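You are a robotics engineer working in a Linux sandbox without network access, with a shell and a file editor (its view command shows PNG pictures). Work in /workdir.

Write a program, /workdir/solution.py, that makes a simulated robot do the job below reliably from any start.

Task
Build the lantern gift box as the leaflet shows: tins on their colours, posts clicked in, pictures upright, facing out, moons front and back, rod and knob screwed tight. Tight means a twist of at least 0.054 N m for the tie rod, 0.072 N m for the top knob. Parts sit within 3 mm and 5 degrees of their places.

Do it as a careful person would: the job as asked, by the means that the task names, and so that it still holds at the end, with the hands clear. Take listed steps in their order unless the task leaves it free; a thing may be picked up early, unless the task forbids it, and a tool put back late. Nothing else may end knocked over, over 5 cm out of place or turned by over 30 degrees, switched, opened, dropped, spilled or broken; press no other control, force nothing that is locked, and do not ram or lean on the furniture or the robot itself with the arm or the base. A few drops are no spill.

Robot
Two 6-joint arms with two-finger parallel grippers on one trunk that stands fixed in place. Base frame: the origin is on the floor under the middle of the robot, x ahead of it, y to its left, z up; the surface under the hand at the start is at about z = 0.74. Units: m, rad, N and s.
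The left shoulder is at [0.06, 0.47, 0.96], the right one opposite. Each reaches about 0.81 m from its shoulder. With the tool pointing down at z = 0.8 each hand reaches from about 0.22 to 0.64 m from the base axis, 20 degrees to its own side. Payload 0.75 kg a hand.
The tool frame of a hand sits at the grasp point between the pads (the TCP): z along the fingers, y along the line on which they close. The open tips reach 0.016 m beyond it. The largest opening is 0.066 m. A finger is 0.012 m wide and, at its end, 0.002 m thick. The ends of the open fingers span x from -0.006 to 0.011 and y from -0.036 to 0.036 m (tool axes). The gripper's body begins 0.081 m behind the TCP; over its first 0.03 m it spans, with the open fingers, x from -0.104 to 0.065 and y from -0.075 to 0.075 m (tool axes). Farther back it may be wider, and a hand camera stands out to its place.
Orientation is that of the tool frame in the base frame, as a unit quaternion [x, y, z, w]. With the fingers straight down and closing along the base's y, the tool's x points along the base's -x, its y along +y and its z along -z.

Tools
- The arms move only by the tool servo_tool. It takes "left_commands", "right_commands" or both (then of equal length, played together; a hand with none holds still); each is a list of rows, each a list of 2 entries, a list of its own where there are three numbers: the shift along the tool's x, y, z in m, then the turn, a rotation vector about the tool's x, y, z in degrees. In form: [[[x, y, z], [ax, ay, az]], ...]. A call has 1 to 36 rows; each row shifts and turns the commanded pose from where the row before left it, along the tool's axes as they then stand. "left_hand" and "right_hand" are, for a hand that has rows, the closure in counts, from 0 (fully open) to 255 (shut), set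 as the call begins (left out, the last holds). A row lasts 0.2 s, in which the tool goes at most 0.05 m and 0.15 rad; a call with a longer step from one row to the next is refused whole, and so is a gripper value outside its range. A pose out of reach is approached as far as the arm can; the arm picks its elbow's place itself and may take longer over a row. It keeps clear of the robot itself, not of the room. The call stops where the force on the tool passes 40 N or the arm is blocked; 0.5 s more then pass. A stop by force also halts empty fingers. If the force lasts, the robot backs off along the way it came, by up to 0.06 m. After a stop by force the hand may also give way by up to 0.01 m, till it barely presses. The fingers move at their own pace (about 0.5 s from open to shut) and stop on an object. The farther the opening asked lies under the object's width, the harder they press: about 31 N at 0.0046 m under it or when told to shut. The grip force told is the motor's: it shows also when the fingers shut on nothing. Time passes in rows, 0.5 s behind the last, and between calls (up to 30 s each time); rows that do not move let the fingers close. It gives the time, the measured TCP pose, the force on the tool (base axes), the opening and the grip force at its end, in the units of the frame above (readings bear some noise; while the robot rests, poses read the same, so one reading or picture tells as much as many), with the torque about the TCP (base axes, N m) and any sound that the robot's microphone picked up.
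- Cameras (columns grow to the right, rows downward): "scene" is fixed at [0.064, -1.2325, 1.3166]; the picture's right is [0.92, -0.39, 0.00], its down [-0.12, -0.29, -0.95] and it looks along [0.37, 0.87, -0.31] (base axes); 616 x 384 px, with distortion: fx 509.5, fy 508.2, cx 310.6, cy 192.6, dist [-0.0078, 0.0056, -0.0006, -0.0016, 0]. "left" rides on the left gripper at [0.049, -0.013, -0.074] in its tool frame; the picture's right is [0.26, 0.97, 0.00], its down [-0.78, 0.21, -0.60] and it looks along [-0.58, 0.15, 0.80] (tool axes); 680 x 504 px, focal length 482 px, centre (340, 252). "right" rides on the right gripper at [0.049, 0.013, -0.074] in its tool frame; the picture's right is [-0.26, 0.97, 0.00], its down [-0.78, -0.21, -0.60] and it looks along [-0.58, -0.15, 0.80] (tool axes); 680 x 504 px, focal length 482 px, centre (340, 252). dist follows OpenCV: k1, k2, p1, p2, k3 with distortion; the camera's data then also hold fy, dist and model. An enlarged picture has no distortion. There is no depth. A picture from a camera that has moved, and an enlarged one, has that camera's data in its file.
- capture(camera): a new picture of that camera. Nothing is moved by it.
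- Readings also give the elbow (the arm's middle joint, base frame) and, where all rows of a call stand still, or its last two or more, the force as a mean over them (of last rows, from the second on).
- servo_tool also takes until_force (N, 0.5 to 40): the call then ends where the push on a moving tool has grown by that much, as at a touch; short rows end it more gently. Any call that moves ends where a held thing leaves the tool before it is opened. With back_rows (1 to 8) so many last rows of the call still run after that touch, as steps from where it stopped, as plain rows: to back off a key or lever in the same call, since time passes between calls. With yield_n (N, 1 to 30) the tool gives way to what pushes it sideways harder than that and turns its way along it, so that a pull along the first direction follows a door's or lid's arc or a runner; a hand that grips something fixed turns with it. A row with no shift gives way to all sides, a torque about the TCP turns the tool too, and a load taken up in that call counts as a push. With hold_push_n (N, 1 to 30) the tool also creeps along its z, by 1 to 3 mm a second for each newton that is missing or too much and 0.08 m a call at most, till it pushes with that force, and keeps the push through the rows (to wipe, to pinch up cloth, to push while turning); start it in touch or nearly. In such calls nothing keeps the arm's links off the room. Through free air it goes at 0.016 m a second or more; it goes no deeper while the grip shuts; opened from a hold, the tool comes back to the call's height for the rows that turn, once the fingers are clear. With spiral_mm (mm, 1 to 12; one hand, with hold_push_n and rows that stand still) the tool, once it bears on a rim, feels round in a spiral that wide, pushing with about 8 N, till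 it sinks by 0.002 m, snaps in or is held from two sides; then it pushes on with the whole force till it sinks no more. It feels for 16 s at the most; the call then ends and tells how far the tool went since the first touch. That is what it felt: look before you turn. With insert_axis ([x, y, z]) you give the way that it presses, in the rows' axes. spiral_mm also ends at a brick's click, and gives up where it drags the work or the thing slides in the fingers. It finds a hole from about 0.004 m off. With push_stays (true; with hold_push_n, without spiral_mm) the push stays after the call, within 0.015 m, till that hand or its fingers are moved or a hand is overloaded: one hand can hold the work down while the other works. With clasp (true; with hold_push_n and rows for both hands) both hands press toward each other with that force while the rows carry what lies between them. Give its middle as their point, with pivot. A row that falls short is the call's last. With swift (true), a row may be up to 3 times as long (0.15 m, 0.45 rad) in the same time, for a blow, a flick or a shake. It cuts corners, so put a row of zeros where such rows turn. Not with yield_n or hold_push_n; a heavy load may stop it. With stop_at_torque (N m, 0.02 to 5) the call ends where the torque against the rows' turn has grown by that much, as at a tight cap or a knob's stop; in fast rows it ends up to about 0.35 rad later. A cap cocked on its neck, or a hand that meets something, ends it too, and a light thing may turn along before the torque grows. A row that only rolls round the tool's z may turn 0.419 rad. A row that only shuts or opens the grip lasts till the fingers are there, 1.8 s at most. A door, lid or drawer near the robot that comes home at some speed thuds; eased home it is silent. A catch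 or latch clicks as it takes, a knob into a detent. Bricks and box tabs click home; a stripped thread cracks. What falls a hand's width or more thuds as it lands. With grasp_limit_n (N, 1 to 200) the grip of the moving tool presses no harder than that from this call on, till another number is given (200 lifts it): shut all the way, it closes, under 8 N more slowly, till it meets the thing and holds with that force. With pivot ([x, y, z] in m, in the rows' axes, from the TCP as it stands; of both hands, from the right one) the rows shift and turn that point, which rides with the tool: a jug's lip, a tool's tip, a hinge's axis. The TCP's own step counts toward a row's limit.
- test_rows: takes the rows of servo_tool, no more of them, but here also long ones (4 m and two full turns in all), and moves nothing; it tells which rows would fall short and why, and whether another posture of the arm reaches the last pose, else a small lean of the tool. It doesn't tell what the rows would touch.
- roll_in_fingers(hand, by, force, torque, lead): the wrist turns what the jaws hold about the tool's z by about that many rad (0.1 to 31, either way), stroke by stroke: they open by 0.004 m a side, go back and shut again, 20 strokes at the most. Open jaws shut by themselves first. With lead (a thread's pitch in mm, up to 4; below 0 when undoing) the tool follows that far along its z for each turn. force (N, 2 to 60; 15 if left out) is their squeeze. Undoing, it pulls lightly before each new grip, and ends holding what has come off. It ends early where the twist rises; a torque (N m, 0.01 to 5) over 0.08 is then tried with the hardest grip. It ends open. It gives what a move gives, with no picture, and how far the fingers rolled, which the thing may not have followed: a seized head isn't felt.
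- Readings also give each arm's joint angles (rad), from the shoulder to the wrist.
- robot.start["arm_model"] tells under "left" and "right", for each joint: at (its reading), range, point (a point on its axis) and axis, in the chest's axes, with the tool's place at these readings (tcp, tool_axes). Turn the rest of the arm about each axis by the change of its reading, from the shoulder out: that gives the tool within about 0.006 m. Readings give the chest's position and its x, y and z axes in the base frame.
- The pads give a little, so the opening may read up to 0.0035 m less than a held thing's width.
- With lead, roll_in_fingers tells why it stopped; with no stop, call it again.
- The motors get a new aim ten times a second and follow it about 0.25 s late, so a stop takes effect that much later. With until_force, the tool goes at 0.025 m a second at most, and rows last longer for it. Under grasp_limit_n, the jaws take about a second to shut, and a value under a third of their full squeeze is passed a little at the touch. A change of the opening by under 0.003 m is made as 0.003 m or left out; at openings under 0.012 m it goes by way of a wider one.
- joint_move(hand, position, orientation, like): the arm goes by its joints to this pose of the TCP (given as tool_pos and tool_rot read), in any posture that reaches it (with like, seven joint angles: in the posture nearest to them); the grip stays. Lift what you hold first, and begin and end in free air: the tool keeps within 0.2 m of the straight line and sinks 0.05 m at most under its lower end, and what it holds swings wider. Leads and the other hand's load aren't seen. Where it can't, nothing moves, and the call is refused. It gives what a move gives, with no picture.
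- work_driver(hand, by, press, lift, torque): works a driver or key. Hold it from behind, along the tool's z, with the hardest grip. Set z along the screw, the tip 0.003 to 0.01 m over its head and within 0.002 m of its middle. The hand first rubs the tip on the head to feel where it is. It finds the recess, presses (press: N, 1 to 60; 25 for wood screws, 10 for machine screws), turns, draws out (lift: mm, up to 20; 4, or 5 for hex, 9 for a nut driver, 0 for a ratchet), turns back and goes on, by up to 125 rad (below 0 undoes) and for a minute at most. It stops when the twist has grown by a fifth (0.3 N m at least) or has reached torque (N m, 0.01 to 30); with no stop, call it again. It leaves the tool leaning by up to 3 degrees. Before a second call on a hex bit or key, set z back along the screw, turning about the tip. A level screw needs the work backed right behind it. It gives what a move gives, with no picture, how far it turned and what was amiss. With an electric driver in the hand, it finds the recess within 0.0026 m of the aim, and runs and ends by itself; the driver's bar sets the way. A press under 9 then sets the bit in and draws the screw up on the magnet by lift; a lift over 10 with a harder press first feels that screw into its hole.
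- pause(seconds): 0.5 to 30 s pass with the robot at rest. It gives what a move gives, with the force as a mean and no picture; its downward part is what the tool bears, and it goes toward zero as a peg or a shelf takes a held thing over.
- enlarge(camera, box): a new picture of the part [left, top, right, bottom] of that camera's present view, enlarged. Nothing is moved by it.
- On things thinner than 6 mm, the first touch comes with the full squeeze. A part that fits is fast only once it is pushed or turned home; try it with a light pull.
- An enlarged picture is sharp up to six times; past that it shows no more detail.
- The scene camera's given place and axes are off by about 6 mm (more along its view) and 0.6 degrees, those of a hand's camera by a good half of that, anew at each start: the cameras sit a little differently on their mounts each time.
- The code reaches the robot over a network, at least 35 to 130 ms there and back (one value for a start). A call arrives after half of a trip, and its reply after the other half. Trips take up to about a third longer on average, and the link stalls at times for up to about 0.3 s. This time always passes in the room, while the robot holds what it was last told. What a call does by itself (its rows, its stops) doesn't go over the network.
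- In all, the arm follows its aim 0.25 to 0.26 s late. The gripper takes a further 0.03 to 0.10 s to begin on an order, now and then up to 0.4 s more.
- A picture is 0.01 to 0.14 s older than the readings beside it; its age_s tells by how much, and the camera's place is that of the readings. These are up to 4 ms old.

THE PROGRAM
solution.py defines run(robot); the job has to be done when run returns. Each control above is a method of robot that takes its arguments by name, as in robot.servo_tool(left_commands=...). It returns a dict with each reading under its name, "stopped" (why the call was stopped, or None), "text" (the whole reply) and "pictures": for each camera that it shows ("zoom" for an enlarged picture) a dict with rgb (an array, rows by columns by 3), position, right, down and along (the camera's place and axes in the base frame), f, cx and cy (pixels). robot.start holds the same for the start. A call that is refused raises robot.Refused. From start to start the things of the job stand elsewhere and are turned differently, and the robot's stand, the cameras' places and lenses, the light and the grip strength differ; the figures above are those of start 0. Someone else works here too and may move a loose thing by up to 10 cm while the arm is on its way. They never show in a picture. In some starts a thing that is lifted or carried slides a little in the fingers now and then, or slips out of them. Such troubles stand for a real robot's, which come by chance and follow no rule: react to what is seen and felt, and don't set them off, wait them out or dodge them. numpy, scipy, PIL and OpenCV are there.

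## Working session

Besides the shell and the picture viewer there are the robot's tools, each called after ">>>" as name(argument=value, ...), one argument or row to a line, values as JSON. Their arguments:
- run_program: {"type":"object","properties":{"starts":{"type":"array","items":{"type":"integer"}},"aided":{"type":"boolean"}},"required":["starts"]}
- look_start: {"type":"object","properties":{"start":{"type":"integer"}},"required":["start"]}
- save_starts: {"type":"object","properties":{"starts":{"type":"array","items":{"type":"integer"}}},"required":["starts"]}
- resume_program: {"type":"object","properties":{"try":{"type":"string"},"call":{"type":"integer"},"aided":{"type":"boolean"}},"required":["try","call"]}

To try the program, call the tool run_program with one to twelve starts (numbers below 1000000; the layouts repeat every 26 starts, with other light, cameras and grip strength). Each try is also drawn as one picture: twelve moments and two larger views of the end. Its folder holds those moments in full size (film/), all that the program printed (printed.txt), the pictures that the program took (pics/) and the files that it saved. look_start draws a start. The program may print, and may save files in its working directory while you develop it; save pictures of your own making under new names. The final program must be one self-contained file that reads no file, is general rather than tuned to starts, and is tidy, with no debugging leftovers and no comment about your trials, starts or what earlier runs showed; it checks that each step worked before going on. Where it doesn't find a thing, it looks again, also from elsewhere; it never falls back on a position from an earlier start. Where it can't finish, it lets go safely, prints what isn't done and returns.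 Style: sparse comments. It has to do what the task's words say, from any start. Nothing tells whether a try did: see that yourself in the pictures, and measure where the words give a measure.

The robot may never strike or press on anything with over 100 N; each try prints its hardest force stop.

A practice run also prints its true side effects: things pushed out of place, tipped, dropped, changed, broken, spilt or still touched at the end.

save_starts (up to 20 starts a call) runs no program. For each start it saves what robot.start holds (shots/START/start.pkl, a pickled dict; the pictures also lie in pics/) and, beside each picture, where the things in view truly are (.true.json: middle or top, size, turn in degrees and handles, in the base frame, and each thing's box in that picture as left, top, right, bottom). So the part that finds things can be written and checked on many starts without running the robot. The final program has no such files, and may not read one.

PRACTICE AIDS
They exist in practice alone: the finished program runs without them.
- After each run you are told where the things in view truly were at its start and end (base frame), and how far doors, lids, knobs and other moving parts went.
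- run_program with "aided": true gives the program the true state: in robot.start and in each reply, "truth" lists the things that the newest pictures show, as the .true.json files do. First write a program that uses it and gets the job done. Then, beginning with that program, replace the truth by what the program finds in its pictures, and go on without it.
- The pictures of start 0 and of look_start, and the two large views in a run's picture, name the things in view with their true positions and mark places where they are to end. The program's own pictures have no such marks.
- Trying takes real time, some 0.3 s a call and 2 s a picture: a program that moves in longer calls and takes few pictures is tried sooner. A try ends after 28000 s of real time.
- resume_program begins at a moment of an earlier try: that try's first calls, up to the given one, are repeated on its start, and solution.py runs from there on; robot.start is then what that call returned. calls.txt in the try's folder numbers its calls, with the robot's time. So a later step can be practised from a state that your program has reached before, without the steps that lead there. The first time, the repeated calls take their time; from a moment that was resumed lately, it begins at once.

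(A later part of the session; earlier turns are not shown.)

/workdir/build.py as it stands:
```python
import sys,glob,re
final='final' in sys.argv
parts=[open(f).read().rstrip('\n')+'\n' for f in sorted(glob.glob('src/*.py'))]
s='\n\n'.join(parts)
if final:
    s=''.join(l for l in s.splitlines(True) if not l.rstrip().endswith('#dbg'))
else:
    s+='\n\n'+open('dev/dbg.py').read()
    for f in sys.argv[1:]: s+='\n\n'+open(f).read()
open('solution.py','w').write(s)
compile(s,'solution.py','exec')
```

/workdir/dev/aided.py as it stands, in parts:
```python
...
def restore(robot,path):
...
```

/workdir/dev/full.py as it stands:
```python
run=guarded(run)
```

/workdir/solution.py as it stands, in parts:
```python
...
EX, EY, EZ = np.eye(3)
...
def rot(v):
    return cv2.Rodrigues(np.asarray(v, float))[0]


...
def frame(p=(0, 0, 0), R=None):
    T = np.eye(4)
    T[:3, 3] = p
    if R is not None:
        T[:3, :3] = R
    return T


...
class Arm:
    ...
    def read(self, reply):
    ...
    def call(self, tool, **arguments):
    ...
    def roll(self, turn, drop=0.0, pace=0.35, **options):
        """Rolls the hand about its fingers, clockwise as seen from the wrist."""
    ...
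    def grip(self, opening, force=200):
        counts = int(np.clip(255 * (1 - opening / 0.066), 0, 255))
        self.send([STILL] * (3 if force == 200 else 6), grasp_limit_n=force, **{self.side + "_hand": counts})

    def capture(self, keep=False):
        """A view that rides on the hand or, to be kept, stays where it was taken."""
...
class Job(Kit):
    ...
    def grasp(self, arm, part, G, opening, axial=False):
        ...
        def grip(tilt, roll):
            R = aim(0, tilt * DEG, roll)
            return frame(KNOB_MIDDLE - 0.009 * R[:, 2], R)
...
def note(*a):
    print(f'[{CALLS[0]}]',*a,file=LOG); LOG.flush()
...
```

```bash
cd /workdir && for r in 022 023 024 025 026 034 035 036 037; do echo "=== $r"; sed -n '/^@guarded/,$p' runs/${r}_start0/solution.py | head -40; grep -v "settle\|push" runs/${r}_start0/log.txt | tail -n 32 | cut -c1-190; done 2>&1 | head -330
```

```text
=== 022
[193]    gripped 0.017 [ 0.61 -0.46  1.66 -0.03  0.11 -0.07]
[194]    lean toward [-0.71  0.7  -0.  ]
[195]    viewpoint 0.78 False
[198]    watch post [(151, 0.5676691729323309), (178, 0.536144578313253), (295, 0.9735973597359736), (220, 0.9606986899563319)] [-0.86 -0.39 -0.22 -0.52 -0.61  0.88] [-0.37 -0.4   0.26 -0.07
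[209]    watch post [(106, 0.42063492063492064), (198, 0.5641025641025641), (292, 0.9700996677740864), (187, 0.9739583333333334)] [-0.64  0.23 -0.61  0.8   1.79  0.01] [ 0.14  0.35 -0.2  -0.
[217]     left servo_tool   heard: snap
[223]    watch post [(72, 0.37894736842105264), (162, 0.5806451612903226), (256, 0.9696969696969697), (214, 0.981651376146789)] [-4.77 -0.16 -1.59 -0.67 -2.39  0.27] [-0.   -0.07 -0.02 -0.05
[223]    seen [ -1.05   0.7  -28.18   0.47   0.73  -0.42]
[226] POST 1 1
[226]    choose post (70, 7.0, 18) pick z [-0.    0.34 -0.94] put z [ 0.   -0.34 -0.94] put y [ 1.    0.01 -0.  ]
[229]    take post (99, 0.592814371257485) [ 1.12 -0.42  0.09 -0.13 -0.33 -1.72]
[235]    gripped 0.017 [-0.13  0.44 -0.74 -0.15  0.03  0.11]
[236]    lean toward [-0.7  -0.71  0.  ]
[237]    viewpoint 0.88 False
[240]    watch post [(116, 0.7581699346405228), (236, 0.6647887323943662), (112, 0.9333333333333333), (0, 0.0)] [-0.24  0.58 -1.42  0.05  0.57 -0.82] [ 0.22 -0.44  0.14 -0.03 -0.02 -0.  ] do
[251]    watch post [(139, 0.8128654970760234), (224, 0.6627218934911243), (110, 0.9322033898305084), (0, 0.0)] [-0.1  -0.16  0.13 -0.78  2.64 -0.03] [-0.52 -0.11  0.05 -0.06 -0.01  0.08] do
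[262]     left servo_tool   heard: snap
[267]    watch post [(44, 0.3464566929133858), (145, 0.4227405247813411), (90, 0.8823529411764706), (32, 1.0)] [-2.74  0.04  1.16  0.03 -2.69 -0.1 ] [-0.5   0.76 -0.2  -0.01  0.01 -0.01] dou
[267]    seen [ -2.15  -2.14 -26.81   0.52   0.07  -0.42]
[270] POST 1 -1
[270]    choose post (66, np.float64(6.9), 84) pick z [-0.    0.09 -1.  ] put z [ 0.   -0.09 -1.  ] put y [ 1.    0.01 -0.  ]
[273]    take post (130, 0.7692307692307693) [ 0.33  0.63 -0.19  0.23 -0.03 -0.13]
[278]    gripped 0.017 [ 0.1  -0.16 -0.32  0.02  0.11 -0.07]
[279]    lean toward [-0.71  0.7   0.  ]
[282]    viewpoint 0.89 False
[285]    watch post [(51, 0.2170212765957447), (202, 0.6710963455149501), (373, 0.9419191919191919), (50, 0.9433962264150944)] [-0.36  0.13  0.02  0.16  0.34 -0.3 ] [ 0.46 -0.29 -0.18 -0.01 
[295]    watch post [(70, 0.2692307692307692), (194, 0.6360655737704918), (369, 0.9413265306122449), (79, 1.0)] [ 0.03  0.01 -0.18  0.15  0.55 -0.27] [ 0.35 -0.13 -0.33  0.05  0.01  0.01] do
[306]    watch post [(74, 0.28793774319066145), (192, 0.6213592233009708), (367, 0.9458762886597938), (82, 1.0)] [ 0.01 -0.04 -0.25 -0.07  0.97 -0.08] [-0.52  0.1   0.32  0.03  0.01 -0.01] d
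[316]     left servo_tool   heard: snap
[322]    watch post [(32, 0.18285714285714286), (96, 0.3516483516483517), (352, 0.9436997319034852), (21, 0.21428571428571427)] [-2.44 -0.16  0.78 -0.38 -2.42 -0.14] [-0.1   0.21  0.08  0.05
[322]    seen [ -0.93   0.57 -30.56   0.4    0.47  -0.03]
[325] SAVED posts real 216
=== 023
[177]    seen [ -0.73   0.27 -16.18  -0.46  -0.56   0.32]
[180] POST -1 -1
[180]    choose post (37, 7.0, 160) pick z [-0.  0. -1.] put z [-0.  0. -1.] put y [ 1.    0.01 -0.  ]
[183]    take post (156, 0.8764044943820225) [ 0.2  -0.79 -0.16  0.03 -0.02 -0.03]
[190]    gripped 0.017 [-0.3  -0.1   0.29  0.12 -0.17  0.13]
[191]    lean toward [-0.71  0.7   0.  ]
[192]    viewpoint 0.77 False
[195]    watch post [(219, 0.7963636363636364), (203, 0.6189024390243902), (337, 0.9656160458452722), (189, 0.9545454545454546)] [-0.83 -0.23  0.7  -0.23 -0.29 -0.58] [-0.22 -0.62  0.28  0.0
[205]     left servo_tool   heard: snap
[207]    watch post [(139, 0.6261261261261262), (195, 0.598159509202454), (346, 0.9664804469273743), (199, 0.9802955665024631)] [ 0.2  -0.01 -0.47  0.2  -0.24 -0.26] [-0.02  0.81  0.09  0.14
[207]    seen [ -0.29   0.35 -14.49   0.35   0.16   0.32]
[210] POST 1 1
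[210]    choose post (70, 7.0, 18) pick z [-0.    0.34 -0.94] put z [ 0.   -0.34 -0.94] put y [1. 0. 0.]
[213]    take post (88, 0.5398773006134969) [-0.06  0.67 -0.84  0.04 -0.01 -0.11]
[219]    gripped 0.017 [-0.39 -0.53 -0.45  0.25 -0.07  0.04]
[220]    lean toward [-0.7  -0.71 -0.  ]
[222]    viewpoint 0.88 False
[225]    watch post [(76, 0.6333333333333333), (93, 0.2735294117647059), (115, 0.9126984126984127), (0, 0.0)] [ 0.8   0.61 -1.45  0.02  0.1  -0.23] [-0.52 -1.37 -0.11 -0.03 -0.02 -0.13] doub
[235]     left servo_tool   heard: snap
[237]    watch post [(92, 0.6344827586206897), (231, 0.6657060518731989), (92, 0.8598130841121495), (25, 1.0)] [-0.95  0.47  0.14 -0.68 -1.89 -0.4 ] [ 0.03  1.33 -0.53 -0.03  0.04  0.04] dou
[237]    seen [ -0.03   0.28 -13.28   1.56   0.27  -0.25]
[240] POST 1 -1
[240]    choose post (66, np.float64(6.9), 81) pick z [-0.    0.09 -1.  ] put z [-0.   -0.09 -1.  ] put y [ 1.  0. -0.]
[243]    take post (148, 0.8268156424581006) [ 0.01  0.62 -0.35  0.2  -0.02  0.19]
[248]    gripped 0.017 [-0.24 -0.89  0.02  0.2   0.09  0.05]
[249]    lean toward [-0.71  0.7   0.  ]
[252]    viewpoint 0.89 False
[255]    watch post [(117, 0.4105263157894737), (189, 0.6385135135135135), (374, 0.9420654911838791), (54, 0.9642857142857143)] [-0.65 -1.24  0.3  -0.24  0.14  0.4 ] [-0.82 -1.16 -0.21  0.01
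[261]     left servo_tool   heard: snap
[263]    watch post [(51, 0.22666666666666666), (215, 0.7166666666666667), (371, 0.9512820512820512), (91, 1.0)] [-0.47 -0.05 -0.02  0.11  0.36  0.08] [-0.31  0.15 -0.42  0.06  0.06  0.05] d
[263]    seen [  0.12  -0.27 -13.62  -0.23  -0.44  -0.3 ]
[266] SAVED posts real 125
=== 024
[266]    choose rod (53, 7.0, 338) pick z [-0.  0. -1.] put z [ 0.  0. -1.] put y [0.86 0.51 0.  ]
[266] [  0.   0. 150.]
[270]    take rod (62, 0.8857142857142857) [ 0.56 -0.09  0.1   0.02  0.09 -0.  ]
[278]    gripped 0.0107 [-0.29  0.13 -0.71 -0.09 -0.09  0.06]
[281]    viewpoint 0.78 False
[284]    watch rod [(64, 0.64), (106, 0.654320987654321), (240, 0.9195402298850575), (103, 0.944954128440367)] [-0.79 -0.32 -1.22 -0.04  0.02 -0.01] [-0.2   0.32  0.44  0.   -0.01 -0.03] dou
[287]    watch rod [(77, 0.7333333333333333), (91, 0.5548780487804879), (236, 0.932806324110672), (103, 0.8956521739130435)] [-0.21  0.05  0.07 -0.06 -0.4   0.  ] [ 0.06 -0.63  0.48  0.    0
[288] SAVED hover real 110
=== 025
[292] hover [-2.25  0.21  3.86 -0.    0.22 -0.22]
[295]    watch rod [(66, 0.5196850393700787), (111, 0.6809815950920245), (223, 0.9139344262295082), (83, 0.7477477477477478)] [-0.43  0.04 -0.06 -0.05 -0.9   0.  ] [ 0.07  0.59 -0.42 -0.06  
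[295]    seen [ 0.77 -2.02  0.86 -0.83 -0.61 -0.09]
[300] hover [-0.73  0.09  3.96  0.07  0.25 -0.13]
[303]    watch rod [(78, 0.639344262295082), (87, 0.54375), (213, 0.902542372881356), (92, 0.7796610169491526)] [ 0.59 -0.05 -0.02 -0.13 -0.59 -0.  ] [ 0.04 -0.18  0.41 -0.04  0.05  0.  ] do
[303]    seen [ 0.92 -1.57 -2.35 -0.42 -0.29 -0.14]
[310] hover [ 1.26 -0.48  6.04 -0.07 -0.01 -0.17]
[313]    watch rod [(82, 0.656), (86, 0.5341614906832298), (220, 0.9205020920502092), (99, 0.853448275862069)] [ 0.36 -0.02  0.07  0.09  0.86  0.  ] [-1.15 -0.83  0.15 -0.06  0.06 -0.03] dou
[313]    seen [ 1.41 -2.16  0.21  0.19  0.3  -0.15]
[320] hover [-0.21 -2.45  5.46 -0.4  -0.31  0.05]
[323]    watch rod [(72, 0.5714285714285714), (93, 0.577639751552795), (216, 0.9152542372881356), (92, 0.8)] [-0.41  0.04 -0.17 -0.06 -1.3   0.  ] [ 0.26  0.02 -0.15 -0.06  0.04  0.06] doubt
[323]    seen [ 0.56 -5.52  0.63 -1.67 -0.57 -0.06]
[329] hover [ 0.67  1.13  3.88 -0.15 -0.07  0.22]
[332]    watch rod [(60, 0.5042016806722689), (98, 0.620253164556962), (215, 0.9110169491525424), (89, 0.7876106194690266)] [-0.08  0.    0.02  0.06  0.16  0.  ] [-0.05  0.09  0.17 -0.04  0.
[332]    seen [ 0.28  0.95  0.52 -0.05 -0.04 -0.21]
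[339] hover [-0.63 -0.26  1.58  0.14 -0.04  0.04]
[342]    watch rod [(42, 0.3442622950819672), (98, 0.620253164556962), (218, 0.9083333333333333), (86, 0.7413793103448276)] [-0.13  0.01 -0.1   0.   -0.46  0.  ] [-0.    0.06 -0.29 -0.08  0.
[342]    seen [-1.33 -2.87  0.69 -0.66 -0.19  0.07]
[349] hover [ 2.42 -0.45  3.38 -0.    0.14  0.19]
[352]    watch rod [(79, 0.6583333333333333), (95, 0.59375), (219, 0.9049586776859504), (84, 0.7636363636363637)] [ 0.32 -0.    0.12  0.12  0.83  0.  ] [-0.05  0.24 -0.46 -0.07  0.05  0.01] 
[352]    seen [2.02 2.13 0.85 0.65 0.43 0.2 ]
[357] hover [-0.64  0.45  4.19  0.03 -0.07  0.12]
[360]    watch rod [(59, 0.46825396825396826), (101, 0.63125), (219, 0.9125), (99, 0.8461538461538461)] [-0.21  0.02 -0.1  -0.04 -0.73 -0.  ] [-0.06 -0.25  0.33 -0.04  0.04 -0.01] doubt [0.3
[360]    seen [-0.15 -1.78  0.62 -0.52 -0.24  0.14]
[361] SAVED on real 68
=== 026
[288] [1.   0.01 0.  ] [-0.01  1.   -0.  ]
[295]    watch rod [(90, 0.8653846153846154), (141, 0.8703703703703703), (218, 0.9008264462809917), (106, 0.828125)] [ 0.66 -0.17 -0.38  0.01  0.3  -0.  ] [-0.38 -0.1  -0.2  -0.01  0.06 -0.0
[297] hover [ 0.09  0.38  1.31 -0.02 -0.13 -0.01]
[307]    watch rod [(81, 0.9101123595505618), (136, 0.8831168831168831), (220, 0.9090909090909091), (105, 0.7720588235294118)] [-0.06 -0.05 -0.8  -0.37  0.25  0.  ] [ 0.06  0.22 -0.   -0.02 
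[307]    seen [-3.01  0.45  0.52  0.31  0.34 -0.49]
[312]    watch rod [(77, 0.8369565217391305), (141, 0.8867924528301887), (225, 0.9109311740890689), (105, 0.8203125)] [ 0.02  0.03  0.    0.25 -0.02 -0.  ] [-0.28 -0.04  0.09 -0.    0.04  0.
[316] hover [ 0.09 -0.86  3.86 -0.17  0.09  0.19]
[326]    watch rod [(95, 0.9313725490196079), (134, 0.8758169934640523), (221, 0.9057377049180327), (103, 0.762962962962963)] [-0.09  0.01 -0.49 -0.07 -0.02  0.  ] [ 0.44  0.04 -0.01 -0.    
[326]    seen [ 0.09  0.03 -2.34  0.04 -0.05 -0.17]
[331]    watch rod [(93, 0.9117647058823529), (139, 0.9025974025974026), (218, 0.889795918367347), (109, 0.8134328358208955)] [-0.01  0.04  0.03  0.34 -0.06 -0.  ] [-0.45 -0.43 -0.45 -0.04  
[334] hover [-0.53 -0.8   2.65 -0.02  0.19 -0.11]
[338]    watch rod [(96, 0.9320388349514563), (144, 0.9230769230769231), (221, 0.9020408163265307), (105, 0.7720588235294118)] [-0.01  0.    0.06 -0.02 -0.02  0.  ] [ 0.32  0.63  0.28 -0.02 
[338]    seen [ 0.03 -0.06 -2.44 -0.01 -0.03  0.12]
[343]    watch rod [(99, 0.9428571428571428), (151, 0.949685534591195), (226, 0.9186991869918699), (106, 0.7910447761194029)] [ 0.09  0.07  0.04  0.49 -0.37 -0.  ] [-3.2  -1.74  0.11 -0.05  
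[346] hover [ 0.66 -0.53  4.39 -0.08 -0.19 -0.12]
[351]    watch rod [(89, 0.8725490196078431), (144, 0.9113924050632911), (208, 0.8776371308016878), (109, 0.7841726618705036)] [-0.03 -0.04  0.09 -0.24  0.07 -0.  ] [-1.67  1.49 -0.05 -0.   
[351]    seen [-0.2  -0.14 -2.39 -0.09  0.01 -0.58]
[352] SAVED on real 54
=== 034
[296]    turned 3.86 0.1 0.0107 [] 
[303]    turned 9.26 0.1 0.0107 [] 
[311]    turned 14.63 0.06 0.0107 [] 
[318]    turned 20.01 0.13 0.0107 [] 
[326]    turned 25.38 0.07 0.0107 [] 
[334]    turned 30.76 0.06 0.0107 [] 
[341]    turned 32.99 0.1 0.0107 [] 
[349]    turned 33.43 0.09 0.0107 [-0.01] [-90.0, ([0.285, -0.004, 0.88], -91)]
[354]    turned 33.88 0.08 0.0107 [-0.02] [-90.0, ([0.285, -0.004, 0.879], -116)]
[359]    turned 34.33 0.12 0.0107 [0.02] [-90.0, ([0.285, -0.004, 0.879], -141)]
[365]    turned 34.77 0.11 0.0107 [0.01] [-90.0, ([0.285, -0.004, 0.879], -166)]
[370]    turned 35.22 0.1 0.0107 [0.] [-90.0, ([0.285, -0.004, 0.879], 169)]
[375]    turned 35.66 0.08 0.0107 [-0.02] [-90.0, ([0.285, -0.003, 0.879], 147)]
[376]     left servo_tool   left hand out of reach, approached as far as the arm can: row 1 (row 1: the arm can't take that pose from this posture; short by 0.0 m and 0.052 rad)
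[383]    turned 36.1 0.08 0.0107 [-0.02] [-90.0, ([0.285, -0.004, 0.88], -39)]
[388]    turned 36.56 0.12 0.0107 [0.02] [-90.0, ([0.285, -0.004, 0.88], -65)]
[393]    turned 37.0 0.09 0.0107 [-0.01] [-90.0, ([0.285, -0.004, 0.88], -91)]
[398]    turned 37.44 0.12 0.0107 [0.02] [-90.0, ([0.285, -0.004, 0.879], -117)]
[403]    turned 37.88 0.08 0.0107 [-0.02] [-90.0, ([0.285, -0.004, 0.879], -145)]
[410]    turned 38.32 0.07 0.0107 [-0.03] [-90.0, ([0.285, -0.003, 0.879], -170)]
[415]    turned 38.76 0.07 0.0107 [-0.03] [-90.0, ([0.285, -0.003, 0.879], 164)]
[420]    turned 39.21 0.09 0.0107 [-0.01] [-90.0, ([0.285, -0.003, 0.879], 138)]
[427]    turned 39.65 0.1 0.0107 [0.] [-90.0, ([0.285, -0.004, 0.879], 113)]
[432]    turned 40.1 0.09 0.0107 [-0.01] [-90.0, ([0.285, -0.004, 0.879], 87)]
[437]    turned 40.55 0.1 0.0107 [0.] [-90.0, ([0.285, -0.004, 0.879], 61)]
[444]    turned 40.99 0.13 0.0107 [0.03] [-90.0, ([0.285, -0.004, 0.879], 37)]
[449]    turned 41.42 0.14 0.0107 [0.04] [-90.0, ([0.285, -0.004, 0.879], 23)]
[454]    turned 41.88 0.1 0.0107 [0.] [-90.0, ([0.285, -0.004, 0.879], 15)]
[461]    turned 42.32 0.17 0.0107 [0.07] [-90.0, ([0.285, -0.004, 0.879], 15)]
[466]    turned 42.76 0.2 0.0107 [0.1] [-90.0, ([0.285, -0.004, 0.879], 15)]
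[471]    turned 43.22 0.23 0.0107 [0.13] [-90.0, ([0.285, -0.004, 0.879], 15)]
[473] SAVED rod real 187
=== 035
[0] [796.8, [0.995, -0.102, -0.004, -0.003], [1.122, 0.646, 0.0, 1.052, 0.003, 1.452, -2.224], 0.0107, None] 
[0] [798.3, [0.995, -0.102, -0.004, -0.004], [1.122, 0.646, 0.0, 1.052, 0.003, 1.452, -2.224], 0.0237, None] 0.0655
right_grasp_force: 0.0
right_joint angles: [0.663, -0.005, 0.0, 2.204, 0.524, 0.827, -1.477]
right_elbow: [0.1059, -0.4343, 1.26]
left joints allow a turn about the tool's z of: [0.698, -5.236]
chest position: [-0.0, 0.0, 0.9601]
chest axes: [[1.0, 0.0, 0.0], [0.0, 1.0, 0.0], [0.0, 0.0, 1.0]]
[0] [799.5, [0.995, -0.102, -0.004, -0.004], [1.122, 0.646, 0.0, 1.052, 0.003, 1.452, -2.224], 0.0237, None] 
[0] [800.8, [0.995, -0.102, -0.004, -0.004], [1.122, 0.646, 0.0, 1.052, 0.003, 1.452, -2.224], 0.0237, None] 
=== 036
[473] PANEL 1 [ 0.35 -0.    0.77]
[473]    choose panel (12, 7.0, 88) pick z [-0.   -0.42 -0.91] at [  0.  20. 119.]
[473]    grip 20 25 0
[476]    take panel (117, 0.7905405405405406) [-0.9  -0.58  0.27 -0.25  0.58 -0.05]
[483]    gripped 1.9 [ 0.6   0.23  1.49 -0.25 -0.28 -0.33]
[484]    lifted 1.9 [ 2.   0.1 -3.8]
[487]    inspect panel 1.9 (56, 0.7887323943661971) [-2.21  0.16 -3.5  -0.25 -0.26  0.02] [0.42 0.26 1.06 0.11 0.62 0.21]
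[496]    inspect panel 1.9 (51, 0.75) [ 0.    0.16 -0.   -0.47 -0.62 -0.13] [3.7  0.26 2.32 0.11 1.88 0.26]
[497]    viewpoint 1.0 True
[499]    watch panel [(27, 0.9), (65, 1.0), (268, 0.9178082191780822), (86, 0.819047619047619)] [-1.57 -0.04 -1.76  0.09  0.14 -0.05] [-0.51 -0.74  0.44 -0.03 -0.09 -0.53] doubt [0.23 1.02 0
[503]    watch panel [(51, 0.9622641509433962), (65, 1.0), (265, 0.916955017301038), (98, 0.875)] [-0.58  0.02 -0.01 -0.07  0.06 -0.06] [ 0.47  0.08  0.2   0.03 -0.08  0.03] doubt [0.22 0.92
[503]    seen [ 0.38 -0.92 -6.83  0.12  2.68 -0.04]
[507]    watch panel [(44, 1.0), (65, 1.0), (263, 0.9131944444444444), (95, 0.811965811965812)] [-0.66  0.05  0.2  -0.12  0.71 -0.07] [-0.23  0.15  0.03  0.06 -0.1   0.03] doubt [0.24 1.05 0
[507]    seen [  3.47  -0.88 -14.62   0.16   0.26   0.22]
[513]    watch panel [(27, 1.0), (65, 1.0), (259, 0.886986301369863), (36, 0.5070422535211268)] [-0.14 -0.01  0.3  -0.32  0.52  0.49] [ 1.03  1.15 -0.23  0.03  0.06 -0.94] doubt [0.13 4.28 0
[513]    seen [   1.43   -0.54 -130.53   -0.05    0.2     0.27]
[516] SAVED panel1 real 106
[516] PANEL 0 [ 0.29 -0.07  0.77]
[516]    choose panel (12, 7.0, 91) pick z [-0.   -0.57 -0.82] at [  0.  20. 119.]
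[516]    grip 20 35 0
[519]    take panel (135, 1.0) [ 0.29 -0.44  0.21  0.01  0.07  0.09]
[527]    gripped 1.9 [-0.48 -1.16 -1.23  0.4   0.08  0.17]
[528]    lifted 1.9 [ 3.5 -2.1 -4.1]
=== 037
[640]    viewpoint 0.9 False [[ 0.15  0.86 -0.48]
 [ 0.25 -0.22  1.08]]
[643]    watch panel [(177, 0.9267015706806283), (66, 1.0), (0, 0.0), (6, 0.1016949152542373)] [-3.42  0.17 -0.96  0.12 -0.05 -0.05] [ 0.05 -0.84  0.14 -0.04 -0.06  0.08] doubt [0.25 0.29 0.
[651]    watch panel [(121, 0.6505376344086021), (30, 0.45454545454545453), (0, 0.0), (6, 0.09836065573770492)] [-0.76  0.15 -0.77 -0.01  1.67  0.25] [ 1.05 -0.43 -0.58 -0.06 -0.07  0.37] do
[651]    seen [ 1.07 -4.44  0.82 -0.4   1.57 -0.55]
[659]    watch panel [(170, 0.8900523560209425), (65, 0.9848484848484849), (0, 0.0), (7, 0.11666666666666667)] [-0.26 -0.08  0.93  0.16  2.41 -0.22] [-0.96 -0.12  0.38 -0.01 -0.05 -0.35] dou
[659]    seen [ 9.24 -2.06  0.47 -0.72 -2.62 -1.82]
[663]    watch panel [(183, 0.9336734693877551), (66, 1.0), (0, 0.0), (6, 0.1)] [ 0.22 -0.05 -0.08 -0.15  0.01 -0.01] [-0.23  0.09  0.05 -0.03 -0.05 -0.02] doubt [0.23 0.27 0.44]
[674]    watch panel [(153, 0.8138297872340425), (53, 0.8153846153846154), (0, 0.0), (8, 0.11940298507462686)] [-0.25  0.31 -0.69  0.24  0.75 -0.39] [ 1.01  0.08 -0.46 -0.03 -0.04  0.27] dou
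[674]    seen [ 0.49 -4.6   0.73 -0.67  2.46  0.7 ]
[682]    watch panel [(175, 0.9020618556701031), (65, 0.9701492537313433), (0, 0.0), (7, 0.1206896551724138)] [-0.41 -0.2   0.61  0.21  1.28  0.31] [-0.53  0.1   0.36  0.01 -0.09 -0.25] doub
[682]    seen [ 9.12 -1.05  0.31 -0.57 -1.56 -1.82]
[686]    watch panel [(178, 0.9081632653061225), (66, 1.0), (0, 0.0), (7, 0.1206896551724138)] [-0.08 -0.12 -0.28 -0.41 -0.04  0.05] [-0.41  0.15  0.09 -0.   -0.04  0.02] doubt [0.25 0.28 0.
[696]    watch panel [(173, 0.9057591623036649), (66, 1.0), (0, 0.0), (1, 0.015151515151515152)] [ 0.12  0.16  0.28  0.8   0.84 -0.06] [ 0.03 -0.42  0.25 -0.05 -0.05 -0.08] doubt [0.22 0.29 
[696]    seen [ 1.39 -4.62 -0.41  0.04  2.23  0.83]
[704]    watch panel [(180, 0.9090909090909091), (65, 1.0), (0, 0.0), (7, 0.1206896551724138)] [-0.21 -0.06  0.07 -0.43  0.7   0.05] [ 0.11  0.36  0.05 -0.01 -0.01 -0.01] doubt [0.23 0.27 0.
[704]    seen [ 8.86 -2.61 -0.25 -1.28 -1.07 -2.09]
[708]    watch panel [(175, 0.9067357512953368), (66, 1.0), (0, 0.0), (7, 0.1206896551724138)] [ 0.11 -0.13 -0.45 -0.34 -0.06  0.  ] [-0.24 -0.16 -0.14 -0.02 -0.05  0.07] doubt [0.22 0.27 0.
[717]    watch panel [(176, 0.9361702127659575), (52, 0.7761194029850746), (0, 0.0), (7, 0.10144927536231885)] [ 0.2   0.33  0.47  0.31  0.9  -0.27] [ 1.14  0.48  0.06 -0.05 -0.05 -0.02] dou
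[717]    seen [ 1.42 -2.52 -0.55 -0.15  2.22  0.75]
[725]    watch panel [(173, 0.9010416666666666), (67, 1.0), (0, 0.0), (4, 0.06153846153846154)] [-0.33 -0.28  0.01 -0.34  1.27  0.28] [-0.86  0.05  0.38 -0.03 -0.05 -0.13] doubt [0.2  0.3  0
[725]    seen [ 7.97 -2.95 -0.23 -1.01 -1.6  -2.46]
[729]    watch panel [(180, 0.9230769230769231), (67, 1.0), (0, 0.0), (7, 0.1)] [ 0.09 -0.09 -0.42 -0.05  0.1   0.03] [ 0.08 -0.25  0.31 -0.05 -0.11 -0.07] doubt [0.23 0.3  0.46]
[740]    watch panel [(168, 0.9032258064516129), (54, 0.7941176470588235), (0, 0.0), (8, 0.10126582278481013)] [ 0.23  0.37  0.49  0.4   0.61 -0.32] [ 1.4   0.82  0.15 -0.   -0.07  0.06] dou
[740]    seen [ 1.12  0.14 -1.26  0.29  2.49  0.75]
[748]    watch panel [(167, 0.9027027027027027), (66, 1.0), (0, 0.0), (6, 0.08695652173913043)] [-0.14 -0.26  0.19 -0.27  0.73  0.31] [-1.26 -0.24  0.23  0.01 -0.07 -0.18] doubt [0.21 0.34 0
[748]    seen [ 8.54 -0.05 -1.   -0.45 -1.3  -2.24]
[752]    watch panel [(180, 0.9230769230769231), (67, 1.0), (0, 0.0), (5, 0.07462686567164178)] [-0.04 -0.13 -0.68 -0.1   0.06  0.02] [ 0.08 -0.03 -0.06 -0.06 -0.07  0.  ] doubt [0.23 0.37 0
[763]    watch panel [(172, 0.8958333333333334), (67, 1.0), (0, 0.0), (0, 0.0)] [-0.39  0.13 -0.05  0.77  0.46 -0.1 ] [-0.44 -0.32  0.12  0.02 -0.02  0.15] doubt [0.22 0.47 0.76]
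[763]    seen [ 0.72 -2.88 -1.1   0.3   2.71 -0.18]
[771]    watch panel [(176, 0.9072164948453608), (66, 1.0), (0, 0.0), (0, 0.0)] [-0.11 -0.18  0.39 -1.45  0.28  0.18] [ 0.    0.39 -0.07  0.   -0.03 -0.02] doubt [0.22 0.45 0.7 ]
[771]    seen [ 3.79 -6.36 -0.94 -2.2  -0.76 -2.93]
```

```bash
cd /workdir && cat > dev/e13.py <<'E'
def yaw_now(robot,name):
    r=robot.capture(camera='scene'); CALLS[0]+=1
    t={t['name']:t for t in r['truth']}
    return (t[name]['yaw'], t['lantern base']['yaw'], t[name]['centre']) if name in t else None
def mean_torque(arm,n=4):
    v=[arm.torque[2]]
    for _ in range(n):
        arm.call('pause',seconds=0.5); v.append(arm.torque[2])
    return round(float(np.mean(v)),3), np.array(v)
def probe(job,robot,arm,part,name,opening,squeeze):
    note('yaw0',yaw_now(robot,name))
    job.grasp(arm,part,part.grip,opening)
    arm.grip(0.0,squeeze)
    note('gripped',arm.wound,mean_torque(arm),yaw_now(robot,name))
    for k in range(26):
        arm.roll(-0.003 if k<16 else -0.02,0,0.06)
        note('undo',k,round(arm.wound,4),mean_torque(arm,3),yaw_now(robot,name) if k%3==2 else '')
    for k in range(40):
        arm.roll(0.012,0,0.06)
        note('redo',k,round(arm.wound,4),mean_torque(arm,2),yaw_now(robot,name) if k%2==1 else '')
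@guarded
def run(robot):
    job=restore(robot,'/workdir/runs/053_start109/step13.pkl')
    probe(job,robot,job.left,job.rod,'tie rod',0.034,200)
E
python build.py dev/aided.py dev/e13.py && python -c "import ast;ast.parse(open('solution.py').read())" && echo ok; tail -5 runs/053_start109/calls.txt; sed -n 455,458p runs/053_start109/calls.txt | cut -c1-200
```

```text
ok
911 1739.6 s servo_tool
912 1743.8 s servo_tool
913 1744.9 s servo_tool
914 1746.0 s servo_tool
915 1749.7 s servo_tool
455 855.3 s servo_tool
456 855.4 s capture
457 857.0 s servo_tool
458 862.0 s servo_tool
```

>>> resume_program(
  try="053_start109",
  call=456,
  aided=true,
)

```text
start 109: the program ran to its end; ended at 1111 s after 267 calls; force stops 0; side effects: lb rod is still touched; picture: runs/054_start109/film.png
truly, at the start (base frame, m): lantern base middle [0.53, 0.003, 0.76], turned -87.0 degrees; tea tin middle [0.443, 0.215, 0.799], turned -89.0 degrees; tea tin middle [0.441, 0.351, 0.799], turned -89.0 degrees; tea tin middle [0.444, 0.147, 0.799], turned -89.0 degrees; tea tin middle [0.442, 0.283, 0.799], turned -89.0 degrees; moon panel middle [0.597, 0.319, 0.815], turned -89.0 degrees; blossom panel middle [0.599, 0.183, 0.815], turned -89.0 degrees; moon panel middle [0.659, 0.32, 0.815], turned -89.0 degrees; blossom panel middle [0.661, 0.184, 0.815], turned -89.0 degrees; large roof middle [0.629, -0.247, 0.775], turned -89.0 degrees; small roof middle [0.446, -0.189, 0.766], turned 146.0 degrees; corner post middle [0.517, 0.302, 0.825], turned -89.0 degrees; corner post middle [0.518, 0.25, 0.825], turned -89.0 degrees; corner post middle [0.518, 0.198, 0.825], turned -89.0 degrees; corner post middle [0.519, 0.146, 0.825], turned -89.0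 degrees; tie rod middle [0.516, 0.354, 0.852], turned -89.0 degrees
truly, at the end (base frame, m): lantern base middle [0.278, 0.0, 0.76], turned -91.0 degrees; tea tin middle [0.25, 0.029, 0.8], turned -91.0 degrees; tea tin middle [0.249, -0.03, 0.8], turned -92.0 degrees; tea tin middle [0.306, -0.029, 0.8], turned -140.0 degrees; tea tin middle [0.307, 0.028, 0.8], turned -91.0 degrees; moon panel middle [0.597, 0.319, 0.815], turned -89.0 degrees; blossom panel middle [0.599, 0.183, 0.815], turned -89.0 degrees; moon panel middle [0.66, 0.32, 0.815], turned -89.0 degrees; blossom panel middle [0.662, 0.184, 0.815], turned -89.0 degrees; large roof middle [0.629, -0.247, 0.775], turned -89.0 degrees; small roof middle [0.446, -0.189, 0.766], turned 146.0 degrees; corner post middle [0.211, -0.065, 0.83], turned 89.0 degrees; corner post middle [0.343, -0.067, 0.83], turned 89.0 degrees; corner post middle [0.213, 0.067, 0.83], turned -90.0 degrees; corner post middle [0.345, 0.065, 0.83], turned -90.0 degrees; tie rod middle [0.278, 0.0, 0.879], turned -75.0 degrees
```

```bash
cd /workdir && grep -v settle runs/054_start109/log.txt | cut -c1-170
```

```text
[457] yaw0 (-75.0, -91.0, [0.278, 0.0, 0.879])
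[460]    confirm rod (86, 0.9247311827956989) [-0.45  0.3   0.02  0.12  0.22 -0.01]
[465]    gripped 10.9 [-0.   -0.76 -0.2   0.23  0.01 -0.02]
[471] gripped -1.0539778960988757 (0.1, array([0.06, 0.12, 0.1 , 0.12, 0.1 ])) (-75.0, -91.0, [0.278, 0.0, 0.879])
[475] undo 0 -1.0521 (0.088, array([0.11, 0.07, 0.1 , 0.07])) 
[479] undo 1 -1.0521 (-0.038, array([-0.01, -0.03, -0.07, -0.04])) 
[484] undo 2 -1.0521 (-0.033, array([-0.03, -0.04, -0.05, -0.01])) (-75.0, -91.0, [0.278, 0.0, 0.879])
[488] undo 3 -1.0521 (-0.03, array([-0.01, -0.06, -0.02, -0.03])) 
[492] undo 4 -1.061 (-0.128, array([-0.16, -0.12, -0.14, -0.09])) 
[497] undo 5 -1.0631 (-0.102, array([-0.12, -0.09, -0.13, -0.07])) (-75.0, -91.0, [0.278, 0.0, 0.879])
[501] undo 6 -1.068 (-0.152, array([-0.19, -0.17, -0.14, -0.11])) 
[505] undo 7 -1.0698 (-0.115, array([-0.12, -0.11, -0.1 , -0.13])) 
[510] undo 8 -1.07 (-0.133, array([-0.12, -0.16, -0.13, -0.12])) (-75.0, -91.0, [0.278, 0.0, 0.879])
[514] undo 9 -1.072 (-0.163, array([-0.19, -0.16, -0.17, -0.13])) 
[518] undo 10 -1.0772 (-0.17, array([-0.19, -0.15, -0.19, -0.15])) 
[523] undo 11 -1.0792 (-0.122, array([-0.16, -0.12, -0.1 , -0.11])) (-75.0, -91.0, [0.278, 0.0, 0.879])
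[527] undo 12 -1.0817 (-0.165, array([-0.21, -0.17, -0.15, -0.13])) 
[531] undo 13 -1.082 (-0.13, array([-0.15, -0.15, -0.11, -0.11])) 
[536] undo 14 -1.086 (-0.155, array([-0.15, -0.18, -0.16, -0.13])) (-75.0, -91.0, [0.278, 0.0, 0.879])
[540] undo 15 -1.0891 (-0.155, array([-0.14, -0.16, -0.17, -0.15])) 
[544] undo 16 -1.11 (-0.17, array([-0.17, -0.2 , -0.16, -0.15])) 
[549] undo 17 -1.1308 (-0.178, array([-0.19, -0.17, -0.18, -0.17])) (-73.0, -91.0, [0.278, 0.0, 0.879])
[553] undo 18 -1.152 (-0.165, array([-0.18, -0.18, -0.14, -0.16])) 
[557] undo 19 -1.1691 (-0.168, array([-0.19, -0.16, -0.18, -0.14])) 
[562] undo 20 -1.1939 (-0.158, array([-0.19, -0.16, -0.13, -0.15])) (-70.0, -91.0, [0.278, 0.0, 0.879])
[566] undo 21 -1.2059 (-0.178, array([-0.22, -0.17, -0.16, -0.16])) 
[570] undo 22 -1.2299 (-0.163, array([-0.18, -0.17, -0.16, -0.14])) 
[575] undo 23 -1.2529 (-0.158, array([-0.16, -0.16, -0.15, -0.16])) (-67.0, -91.0, [0.278, 0.0, 0.879])
[579] undo 24 -1.2689 (-0.163, array([-0.17, -0.18, -0.14, -0.16])) 
[583] undo 25 -1.292 (-0.143, array([-0.14, -0.15, -0.16, -0.12])) 
[586] redo 0 -1.292 (0.083, array([0.08, 0.09, 0.08])) 
[590] redo 1 -1.286 (0.13, array([0.14, 0.14, 0.11])) (-65.0, -91.0, [0.278, 0.0, 0.879])
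[593] redo 2 -1.2743 (0.157, array([0.15, 0.15, 0.17])) 
[597] redo 3 -1.264 (0.153, array([0.18, 0.15, 0.13])) (-65.0, -91.0, [0.278, 0.0, 0.879])
[600] redo 4 -1.2462 (0.163, array([0.2 , 0.15, 0.14])) 
[604] redo 5 -1.239 (0.163, array([0.18, 0.16, 0.15])) (-65.0, -91.0, [0.278, 0.0, 0.879])
[607] redo 6 -1.2221 (0.143, array([0.15, 0.14, 0.14])) 
[611] redo 7 -1.2199 (0.17, array([0.17, 0.19, 0.15])) (-66.0, -91.0, [0.278, 0.0, 0.879])
[614] redo 8 -1.2042 (0.193, array([0.19, 0.21, 0.18])) 
[618] redo 9 -1.1902 (0.16, array([0.18, 0.17, 0.13])) (-67.0, -91.0, [0.278, 0.0, 0.879])
[621] redo 10 -1.1781 (0.17, array([0.16, 0.17, 0.18])) 
[625] redo 11 -1.1681 (0.17, array([0.22, 0.16, 0.13])) (-68.0, -91.0, [0.278, 0.0, 0.879])
[628] redo 12 -1.1519 (0.153, array([0.17, 0.15, 0.14])) 
[632] redo 13 -1.1432 (0.157, array([0.21, 0.13, 0.13])) (-68.0, -91.0, [0.278, 0.0, 0.879])
[635] redo 14 -1.1327 (0.207, array([0.19, 0.22, 0.21])) 
[639] redo 15 -1.1152 (0.157, array([0.18, 0.17, 0.12])) (-69.0, -91.0, [0.278, 0.0, 0.879])
[642] redo 16 -1.1099 (0.183, array([0.21, 0.19, 0.15])) 
[646] redo 17 -1.0927 (0.167, array([0.18, 0.17, 0.15])) (-70.0, -91.0, [0.278, 0.0, 0.879])
[649] redo 18 -1.0859 (0.173, array([0.17, 0.19, 0.16])) 
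[653] redo 19 -1.0681 (0.173, array([0.2 , 0.17, 0.15])) (-71.0, -91.0, [0.278, 0.0, 0.879])
[656] redo 20 -1.059 (0.177, array([0.16, 0.2 , 0.17])) 
[660] redo 21 -1.044 (0.16, array([0.16, 0.16, 0.16])) (-72.0, -91.0, [0.278, 0.0, 0.879])
[663] redo 22 -1.037 (0.17, array([0.19, 0.17, 0.15])) 
[667] redo 23 -1.021 (0.167, array([0.17, 0.18, 0.15])) (-73.0, -91.0, [0.278, 0.0, 0.879])
[670] redo 24 -1.011 (0.193, array([0.2 , 0.18, 0.2 ])) 
[674] redo 25 -1.0001 (0.207, array([0.22, 0.21, 0.19])) (-74.0, -91.0, [0.278, 0.0, 0.879])
[677] redo 26 -0.981 (0.16, array([0.16, 0.17, 0.15])) 
[681] redo 27 -0.972 (0.19, array([0.2 , 0.2 , 0.17])) (-75.0, -91.0, [0.278, 0.0, 0.879])
[684] redo 28 -0.9629 (0.247, array([0.26, 0.23, 0.25])) 
[688] redo 29 -0.9479 (0.187, array([0.18, 0.23, 0.15])) (-75.0, -91.0, [0.278, 0.0, 0.879])
[691] redo 30 -0.9421 (0.217, array([0.2 , 0.24, 0.21])) 
[695] redo 31 -0.9229 (0.223, array([0.25, 0.19, 0.23])) (-75.0, -91.0, [0.278, 0.0, 0.879])
[698] redo 32 -0.9132 (0.21, array([0.2 , 0.2 , 0.23])) 
[702] redo 33 -0.909 (0.193, array([0.23, 0.18, 0.17])) (-75.0, -91.0, [0.278, 0.0, 0.879])
[705] redo 34 -0.8881 (0.193, array([0.25, 0.14, 0.19])) 
[709] redo 35 -0.8798 (0.21, array([0.24, 0.18, 0.21])) (-75.0, -91.0, [0.278, 0.0, 0.879])
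[712] redo 36 -0.8669 (0.207, array([0.21, 0.22, 0.19])) 
[716] redo 37 -0.8547 (0.223, array([0.25, 0.19, 0.23])) (-75.0, -91.0, [0.278, 0.0, 0.879])
[719] redo 38 -0.8382 (0.187, array([0.19, 0.19, 0.18])) 
[723] redo 39 -0.8327 (0.173, array([0.18, 0.17, 0.17])) (-75.0, -91.0, [0.278, 0.0, 0.879])
[723] END real 631 [168.   1.] cpu 3
```

```bash
cd /workdir && grep "SAVED step2[01]\|SAVED step19" runs/053_start110/log.txt; grep turned runs/053_start110/log.txt | tail -18; python - <<'E'
s=open('dev/e13.py').read()
s=s[:s.index('def probe')]+'''
def probe(job,robot,arm,part,name,opening,squeeze):
    note('yaw0',yaw_now(robot,name))
    job.grasp(arm,part,part.grip,opening)
    arm.grip(0.0,squeeze)
    note('gripped',arm.wound,mean_torque(arm),yaw_now(robot,name))
    sg=-1
    for k in range(22):
        arm.roll(-0.02,0,0.06)
        note('undo',k,round(arm.wound,4),mean_torque(arm,2),yaw_now(robot,name) if k%2==1 else '')
    for k in range(36):
        arm.roll(0.025,0,0.06)
        note('redo',k,round(arm.wound,4),mean_torque(arm,2),yaw_now(robot,name) if k%2==1 else '')
@guarded
def run(robot):
    job=restore(robot,'/workdir/runs/053_start110/step20.pkl')
    job.knob.grip=job.knob.grip@frame(R=rot(EZ*(-job.right.wound)*0))
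    probe(job,robot,job.right,job.knob,'top knob',0.056,14)
'''
open('dev/e14.py','w').write(s)
E
python build.py dev/aided.py dev/e14.py && python -c "import ast;ast.parse(open('solution.py').read())" && echo ok
```

```text
[683] SAVED step19 real 1237
[831] SAVED step20 real 1552
[848] SAVED step21 real 1576
[394]    turned 38.52 0.18 0.0108 [0.1]
[398]    turned 38.96 0.24 0.0108 [0.16]
[733]    turned 1.48 0.1 0.0268 []
[739]    turned 6.86 0.13 0.0272 []
[747]    turned 12.25 0.08 0.0272 []
[753]    turned 17.63 0.08 0.0272 []
[761]    turned 23.0 0.15 0.0272 []
[767]    turned 28.38 0.07 0.0272 []
[776]    turned 33.76 0.08 0.0272 []
[783]    turned 38.99 0.09 0.0272 []
[792]    turned 39.43 0.1 0.0272 [0.02]
[798]    turned 39.86 0.12 0.027 [0.04]
[803]    turned 40.31 0.1 0.0272 [0.02]
[809]    turned 40.75 0.18 0.0272 [0.1]
[813]    turned 41.2 0.13 0.0272 [0.05]
[817]    turned 41.64 0.12 0.0272 [0.04]
[824]    turned 42.09 0.15 0.0272 [0.07]
[828]    turned 42.53 0.18 0.0272 [0.1]
ok
```

>>> resume_program(
  try="053_start110",
  call=831,
  aided=true,
)

```text
start 110: the program ran to its end; ended at 1740 s after 219 calls; force stops 0; side effects: lb knob is still touched; picture: runs/055_start110/film.png
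truly, at the start (base frame, m): lantern base middle [0.529, -0.109, 0.76], turned -172.0 degrees; tea tin middle [0.462, 0.115, 0.799], turned -87.0 degrees; tea tin middle [0.456, 0.251, 0.799], turned -87.0 degrees; tea tin middle [0.465, 0.048, 0.799], turned -87.0 degrees; tea tin middle [0.459, 0.183, 0.799], turned -87.0 degrees; moon panel middle [0.612, 0.224, 0.815], turned -87.0 degrees; blossom panel middle [0.618, 0.089, 0.815], turned -87.0 degrees; moon panel middle [0.675, 0.227, 0.815], turned -87.0 degrees; blossom panel middle [0.681, 0.091, 0.815], turned -87.0 degrees; large roof middle [0.64, -0.345, 0.775], turned -90.0 degrees; small roof middle [0.438, -0.314, 0.766], turned 117.0 degrees; corner post middle [0.533, 0.205, 0.825], turned -87.0 degrees; corner post middle [0.535, 0.153, 0.825], turned -87.0 degrees; corner post middle [0.538, 0.101, 0.825], turned -87.0 degrees; corner post middle [0.54, 0.049, 0.825], turned -87.0 degrees; tie rod middle [0.531, 0.257, 0.852], turned -87.0 degrees
truly, at the end (base frame, m): lantern base middle [0.279, 0.001, 0.76], turned 180.0 degrees; moon panel middle [0.279, -0.064, 0.836], turned 0.0 degrees; moon panel middle [0.28, 0.068, 0.836], turned 180.0 degrees; blossom panel middle [0.213, 0.002, 0.836], turned -90.0 degrees; large roof middle [0.278, 0.001, 0.92], turned 0.0 degrees; small roof middle [0.278, 0.001, 0.958], turned 180.0 degrees; corner post middle [0.213, -0.065, 0.83], turned -90.0 degrees; corner post middle [0.345, -0.065, 0.83], turned -91.0 degrees; corner post middle [0.345, 0.067, 0.83], turned 178.0 degrees; top knob middle [0.279, 0.001, 0.994], turned 61.0 degrees; lantern parts stand middle [0.527, 0.168, 0.753], turned -77.0 degrees
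```

```bash
cd /workdir && grep -v settle runs/055_start110/log.txt | cut -c1-150
```

```text
[832] yaw0 (59.0, 180.0, [0.279, 0.001, 0.994])
[835]    confirm knob (107, 0.9067796610169492) [ 0.14  0.33  0.02 -0.12  0.12  0.  ]
[841]    gripped 26.8 [ 0.07  0.12 -0.07 -0.03  0.   -0.1 ]
[847] gripped 1.2040081295558023 (-0.098, array([-0.08, -0.11, -0.1 , -0.12, -0.08])) (59.0, 180.0, [0.279, 0.001, 0.994])
[850] undo 0 1.1969 (-0.277, array([-0.33, -0.26, -0.24])) 
[854] undo 1 1.1751 (-0.237, array([-0.28, -0.25, -0.18])) (59.0, 180.0, [0.279, 0.001, 0.994])
[857] undo 2 1.152 (-0.217, array([-0.29, -0.17, -0.19])) 
[861] undo 3 1.1377 (-0.26, array([-0.24, -0.28, -0.26])) (60.0, 180.0, [0.279, 0.001, 0.994])
[864] undo 4 1.1137 (-0.187, array([-0.29, -0.15, -0.12])) 
[868] undo 5 1.0959 (-0.277, array([-0.35, -0.25, -0.23])) (60.0, 180.0, [0.279, 0.001, 0.994])
[871] undo 6 1.0728 (-0.247, array([-0.31, -0.21, -0.22])) 
[875] undo 7 1.0519 (-0.15, array([-0.22, -0.18, -0.05])) (60.0, 180.0, [0.279, 0.001, 0.994])
[878] undo 8 1.035 (-0.187, array([-0.27, -0.14, -0.15])) 
[882] undo 9 1.011 (-0.19, array([-0.24, -0.2 , -0.13])) (61.0, -180.0, [0.279, 0.001, 0.994])
[885] undo 10 0.9949 (-0.167, array([-0.18, -0.21, -0.11])) 
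[889] undo 11 0.9741 (-0.207, array([-0.25, -0.23, -0.14])) (61.0, -180.0, [0.279, 0.001, 0.994])
[892] undo 12 0.956 (-0.16, array([-0.26, -0.13, -0.09])) 
[896] undo 13 0.9319 (-0.26, array([-0.25, -0.28, -0.25])) (61.0, -180.0, [0.279, 0.001, 0.994])
[899] undo 14 0.9198 (-0.22, array([-0.2 , -0.25, -0.21])) 
[903] undo 15 0.894 (-0.23, array([-0.3 , -0.22, -0.17])) (61.0, -180.0, [0.279, 0.001, 0.994])
[906] undo 16 0.8726 (-0.27, array([-0.35, -0.25, -0.21])) 
[910] undo 17 0.8571 (-0.297, array([-0.33, -0.26, -0.3 ])) (62.0, -180.0, [0.279, 0.001, 0.994])
[913] undo 18 0.8312 (-0.213, array([-0.3 , -0.18, -0.16])) 
[917] undo 19 0.8188 (-0.243, array([-0.33, -0.21, -0.19])) (62.0, -180.0, [0.279, 0.001, 0.994])
[920] undo 20 0.7959 (-0.267, array([-0.29, -0.26, -0.25])) 
[924] undo 21 0.7751 (-0.207, array([-0.27, -0.18, -0.17])) (63.0, -180.0, [0.279, 0.001, 0.994])
[927] redo 0 0.7732 (0.24, array([0.25, 0.25, 0.22])) 
[931] redo 1 0.7941 (0.17, array([0.23, 0.19, 0.09])) (63.0, -180.0, [0.279, 0.001, 0.994])
[934] redo 2 0.822 (0.167, array([0.18, 0.16, 0.16])) 
[938] redo 3 0.85 (0.197, array([0.21, 0.21, 0.17])) (63.0, -180.0, [0.279, 0.001, 0.994])
[941] redo 4 0.876 (0.18, array([0.22, 0.15, 0.17])) 
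[945] redo 5 0.8972 (0.247, array([0.22, 0.27, 0.25])) (63.0, -180.0, [0.279, 0.001, 0.994])
[948] redo 6 0.929 (0.203, array([0.24, 0.19, 0.18])) 
[952] redo 7 0.9493 (0.27, array([0.27, 0.28, 0.26])) (62.0, -180.0, [0.279, 0.001, 0.994])
[955] redo 8 0.9687 (0.257, array([0.3 , 0.25, 0.22])) 
[959] redo 9 0.9999 (0.273, array([0.32, 0.28, 0.22])) (62.0, -180.0, [0.279, 0.001, 0.994])
[962] redo 10 1.0208 (0.28, array([0.29, 0.28, 0.27])) 
[966] redo 11 1.0468 (0.17, array([0.28, 0.15, 0.08])) (62.0, -180.0, [0.279, 0.001, 0.994])
[969] redo 12 1.0699 (0.25, array([0.26, 0.23, 0.26])) 
[973] redo 13 1.1 (0.177, array([0.19, 0.16, 0.18])) (62.0, -180.0, [0.279, 0.001, 0.994])
[976] redo 14 1.1211 (0.187, array([0.2 , 0.2 , 0.16])) 
[980] redo 15 1.15 (0.23, array([0.26, 0.22, 0.21])) (62.0, -180.0, [0.279, 0.001, 0.994])
[983] redo 16 1.173 (0.177, array([0.2 , 0.18, 0.15])) 
[987] redo 17 1.1919 (0.253, array([0.26, 0.26, 0.24])) (62.0, -180.0, [0.279, 0.001, 0.994])
[990] redo 18 1.223 (0.22, array([0.25, 0.22, 0.19])) 
[994] redo 19 1.2442 (0.26, array([0.27, 0.23, 0.28])) (62.0, 180.0, [0.279, 0.001, 0.994])
[997] redo 20 1.2739 (0.227, array([0.31, 0.19, 0.18])) 
[1001] redo 21 1.2919 (0.24, array([0.25, 0.25, 0.22])) (62.0, 180.0, [0.279, 0.001, 0.994])
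[1004] redo 22 1.3179 (0.277, array([0.32, 0.27, 0.24])) 
[1008] redo 23 1.346 (0.2, array([0.26, 0.2 , 0.14])) (61.0, 180.0, [0.279, 0.001, 0.994])
[1011] redo 24 1.374 (0.26, array([0.29, 0.24, 0.25])) 
[1015] redo 25 1.3979 (0.15, array([0.15, 0.16, 0.14])) (61.0, 180.0, [0.279, 0.001, 0.994])
[1018] redo 26 1.4209 (0.19, array([0.2 , 0.2 , 0.17])) 
[1022] redo 27 1.449 (0.213, array([0.21, 0.21, 0.22])) (61.0, 180.0, [0.279, 0.001, 0.994])
[1025] redo 28 1.4711 (0.2, array([0.2, 0.2, 0.2])) 
[1029] redo 29 1.4969 (0.18, array([0.21, 0.19, 0.14])) (61.0, 180.0, [0.279, 0.001, 0.994])
[1032] redo 30 1.5239 (0.14, array([0.21, 0.11, 0.1 ])) 
[1036] redo 31 1.555 (0.097, array([0.13, 0.1 , 0.06])) (61.0, 180.0, [0.279, 0.001, 0.994])
[1039] redo 32 1.5801 (0.047, array([0.12, 0.01, 0.01])) 
[1043] redo 33 1.5987 (0.12, array([0.12, 0.15, 0.09])) (61.0, 180.0, [0.279, 0.001, 0.994])
[1046] redo 34 1.6281 (0.053, array([0.05, 0.04, 0.07])) 
[1047]     right servo_tool STOP stopped in row 1 (right hand): the held thing left the tool; the commanded pose is now the measured one 
[1050] redo 35 1.6388 (0.007, array([0.02, 0.  , 0.  ])) (61.0, 180.0, [0.279, 0.001, 0.994])
[1050] END real 1152 [222.   1.] cpu 3
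```

```bash
cd /workdir && python build.py dev/aided.py dev/full.py && cmp solution.py tmp/sol_053.py && echo same
```

```text
same
```

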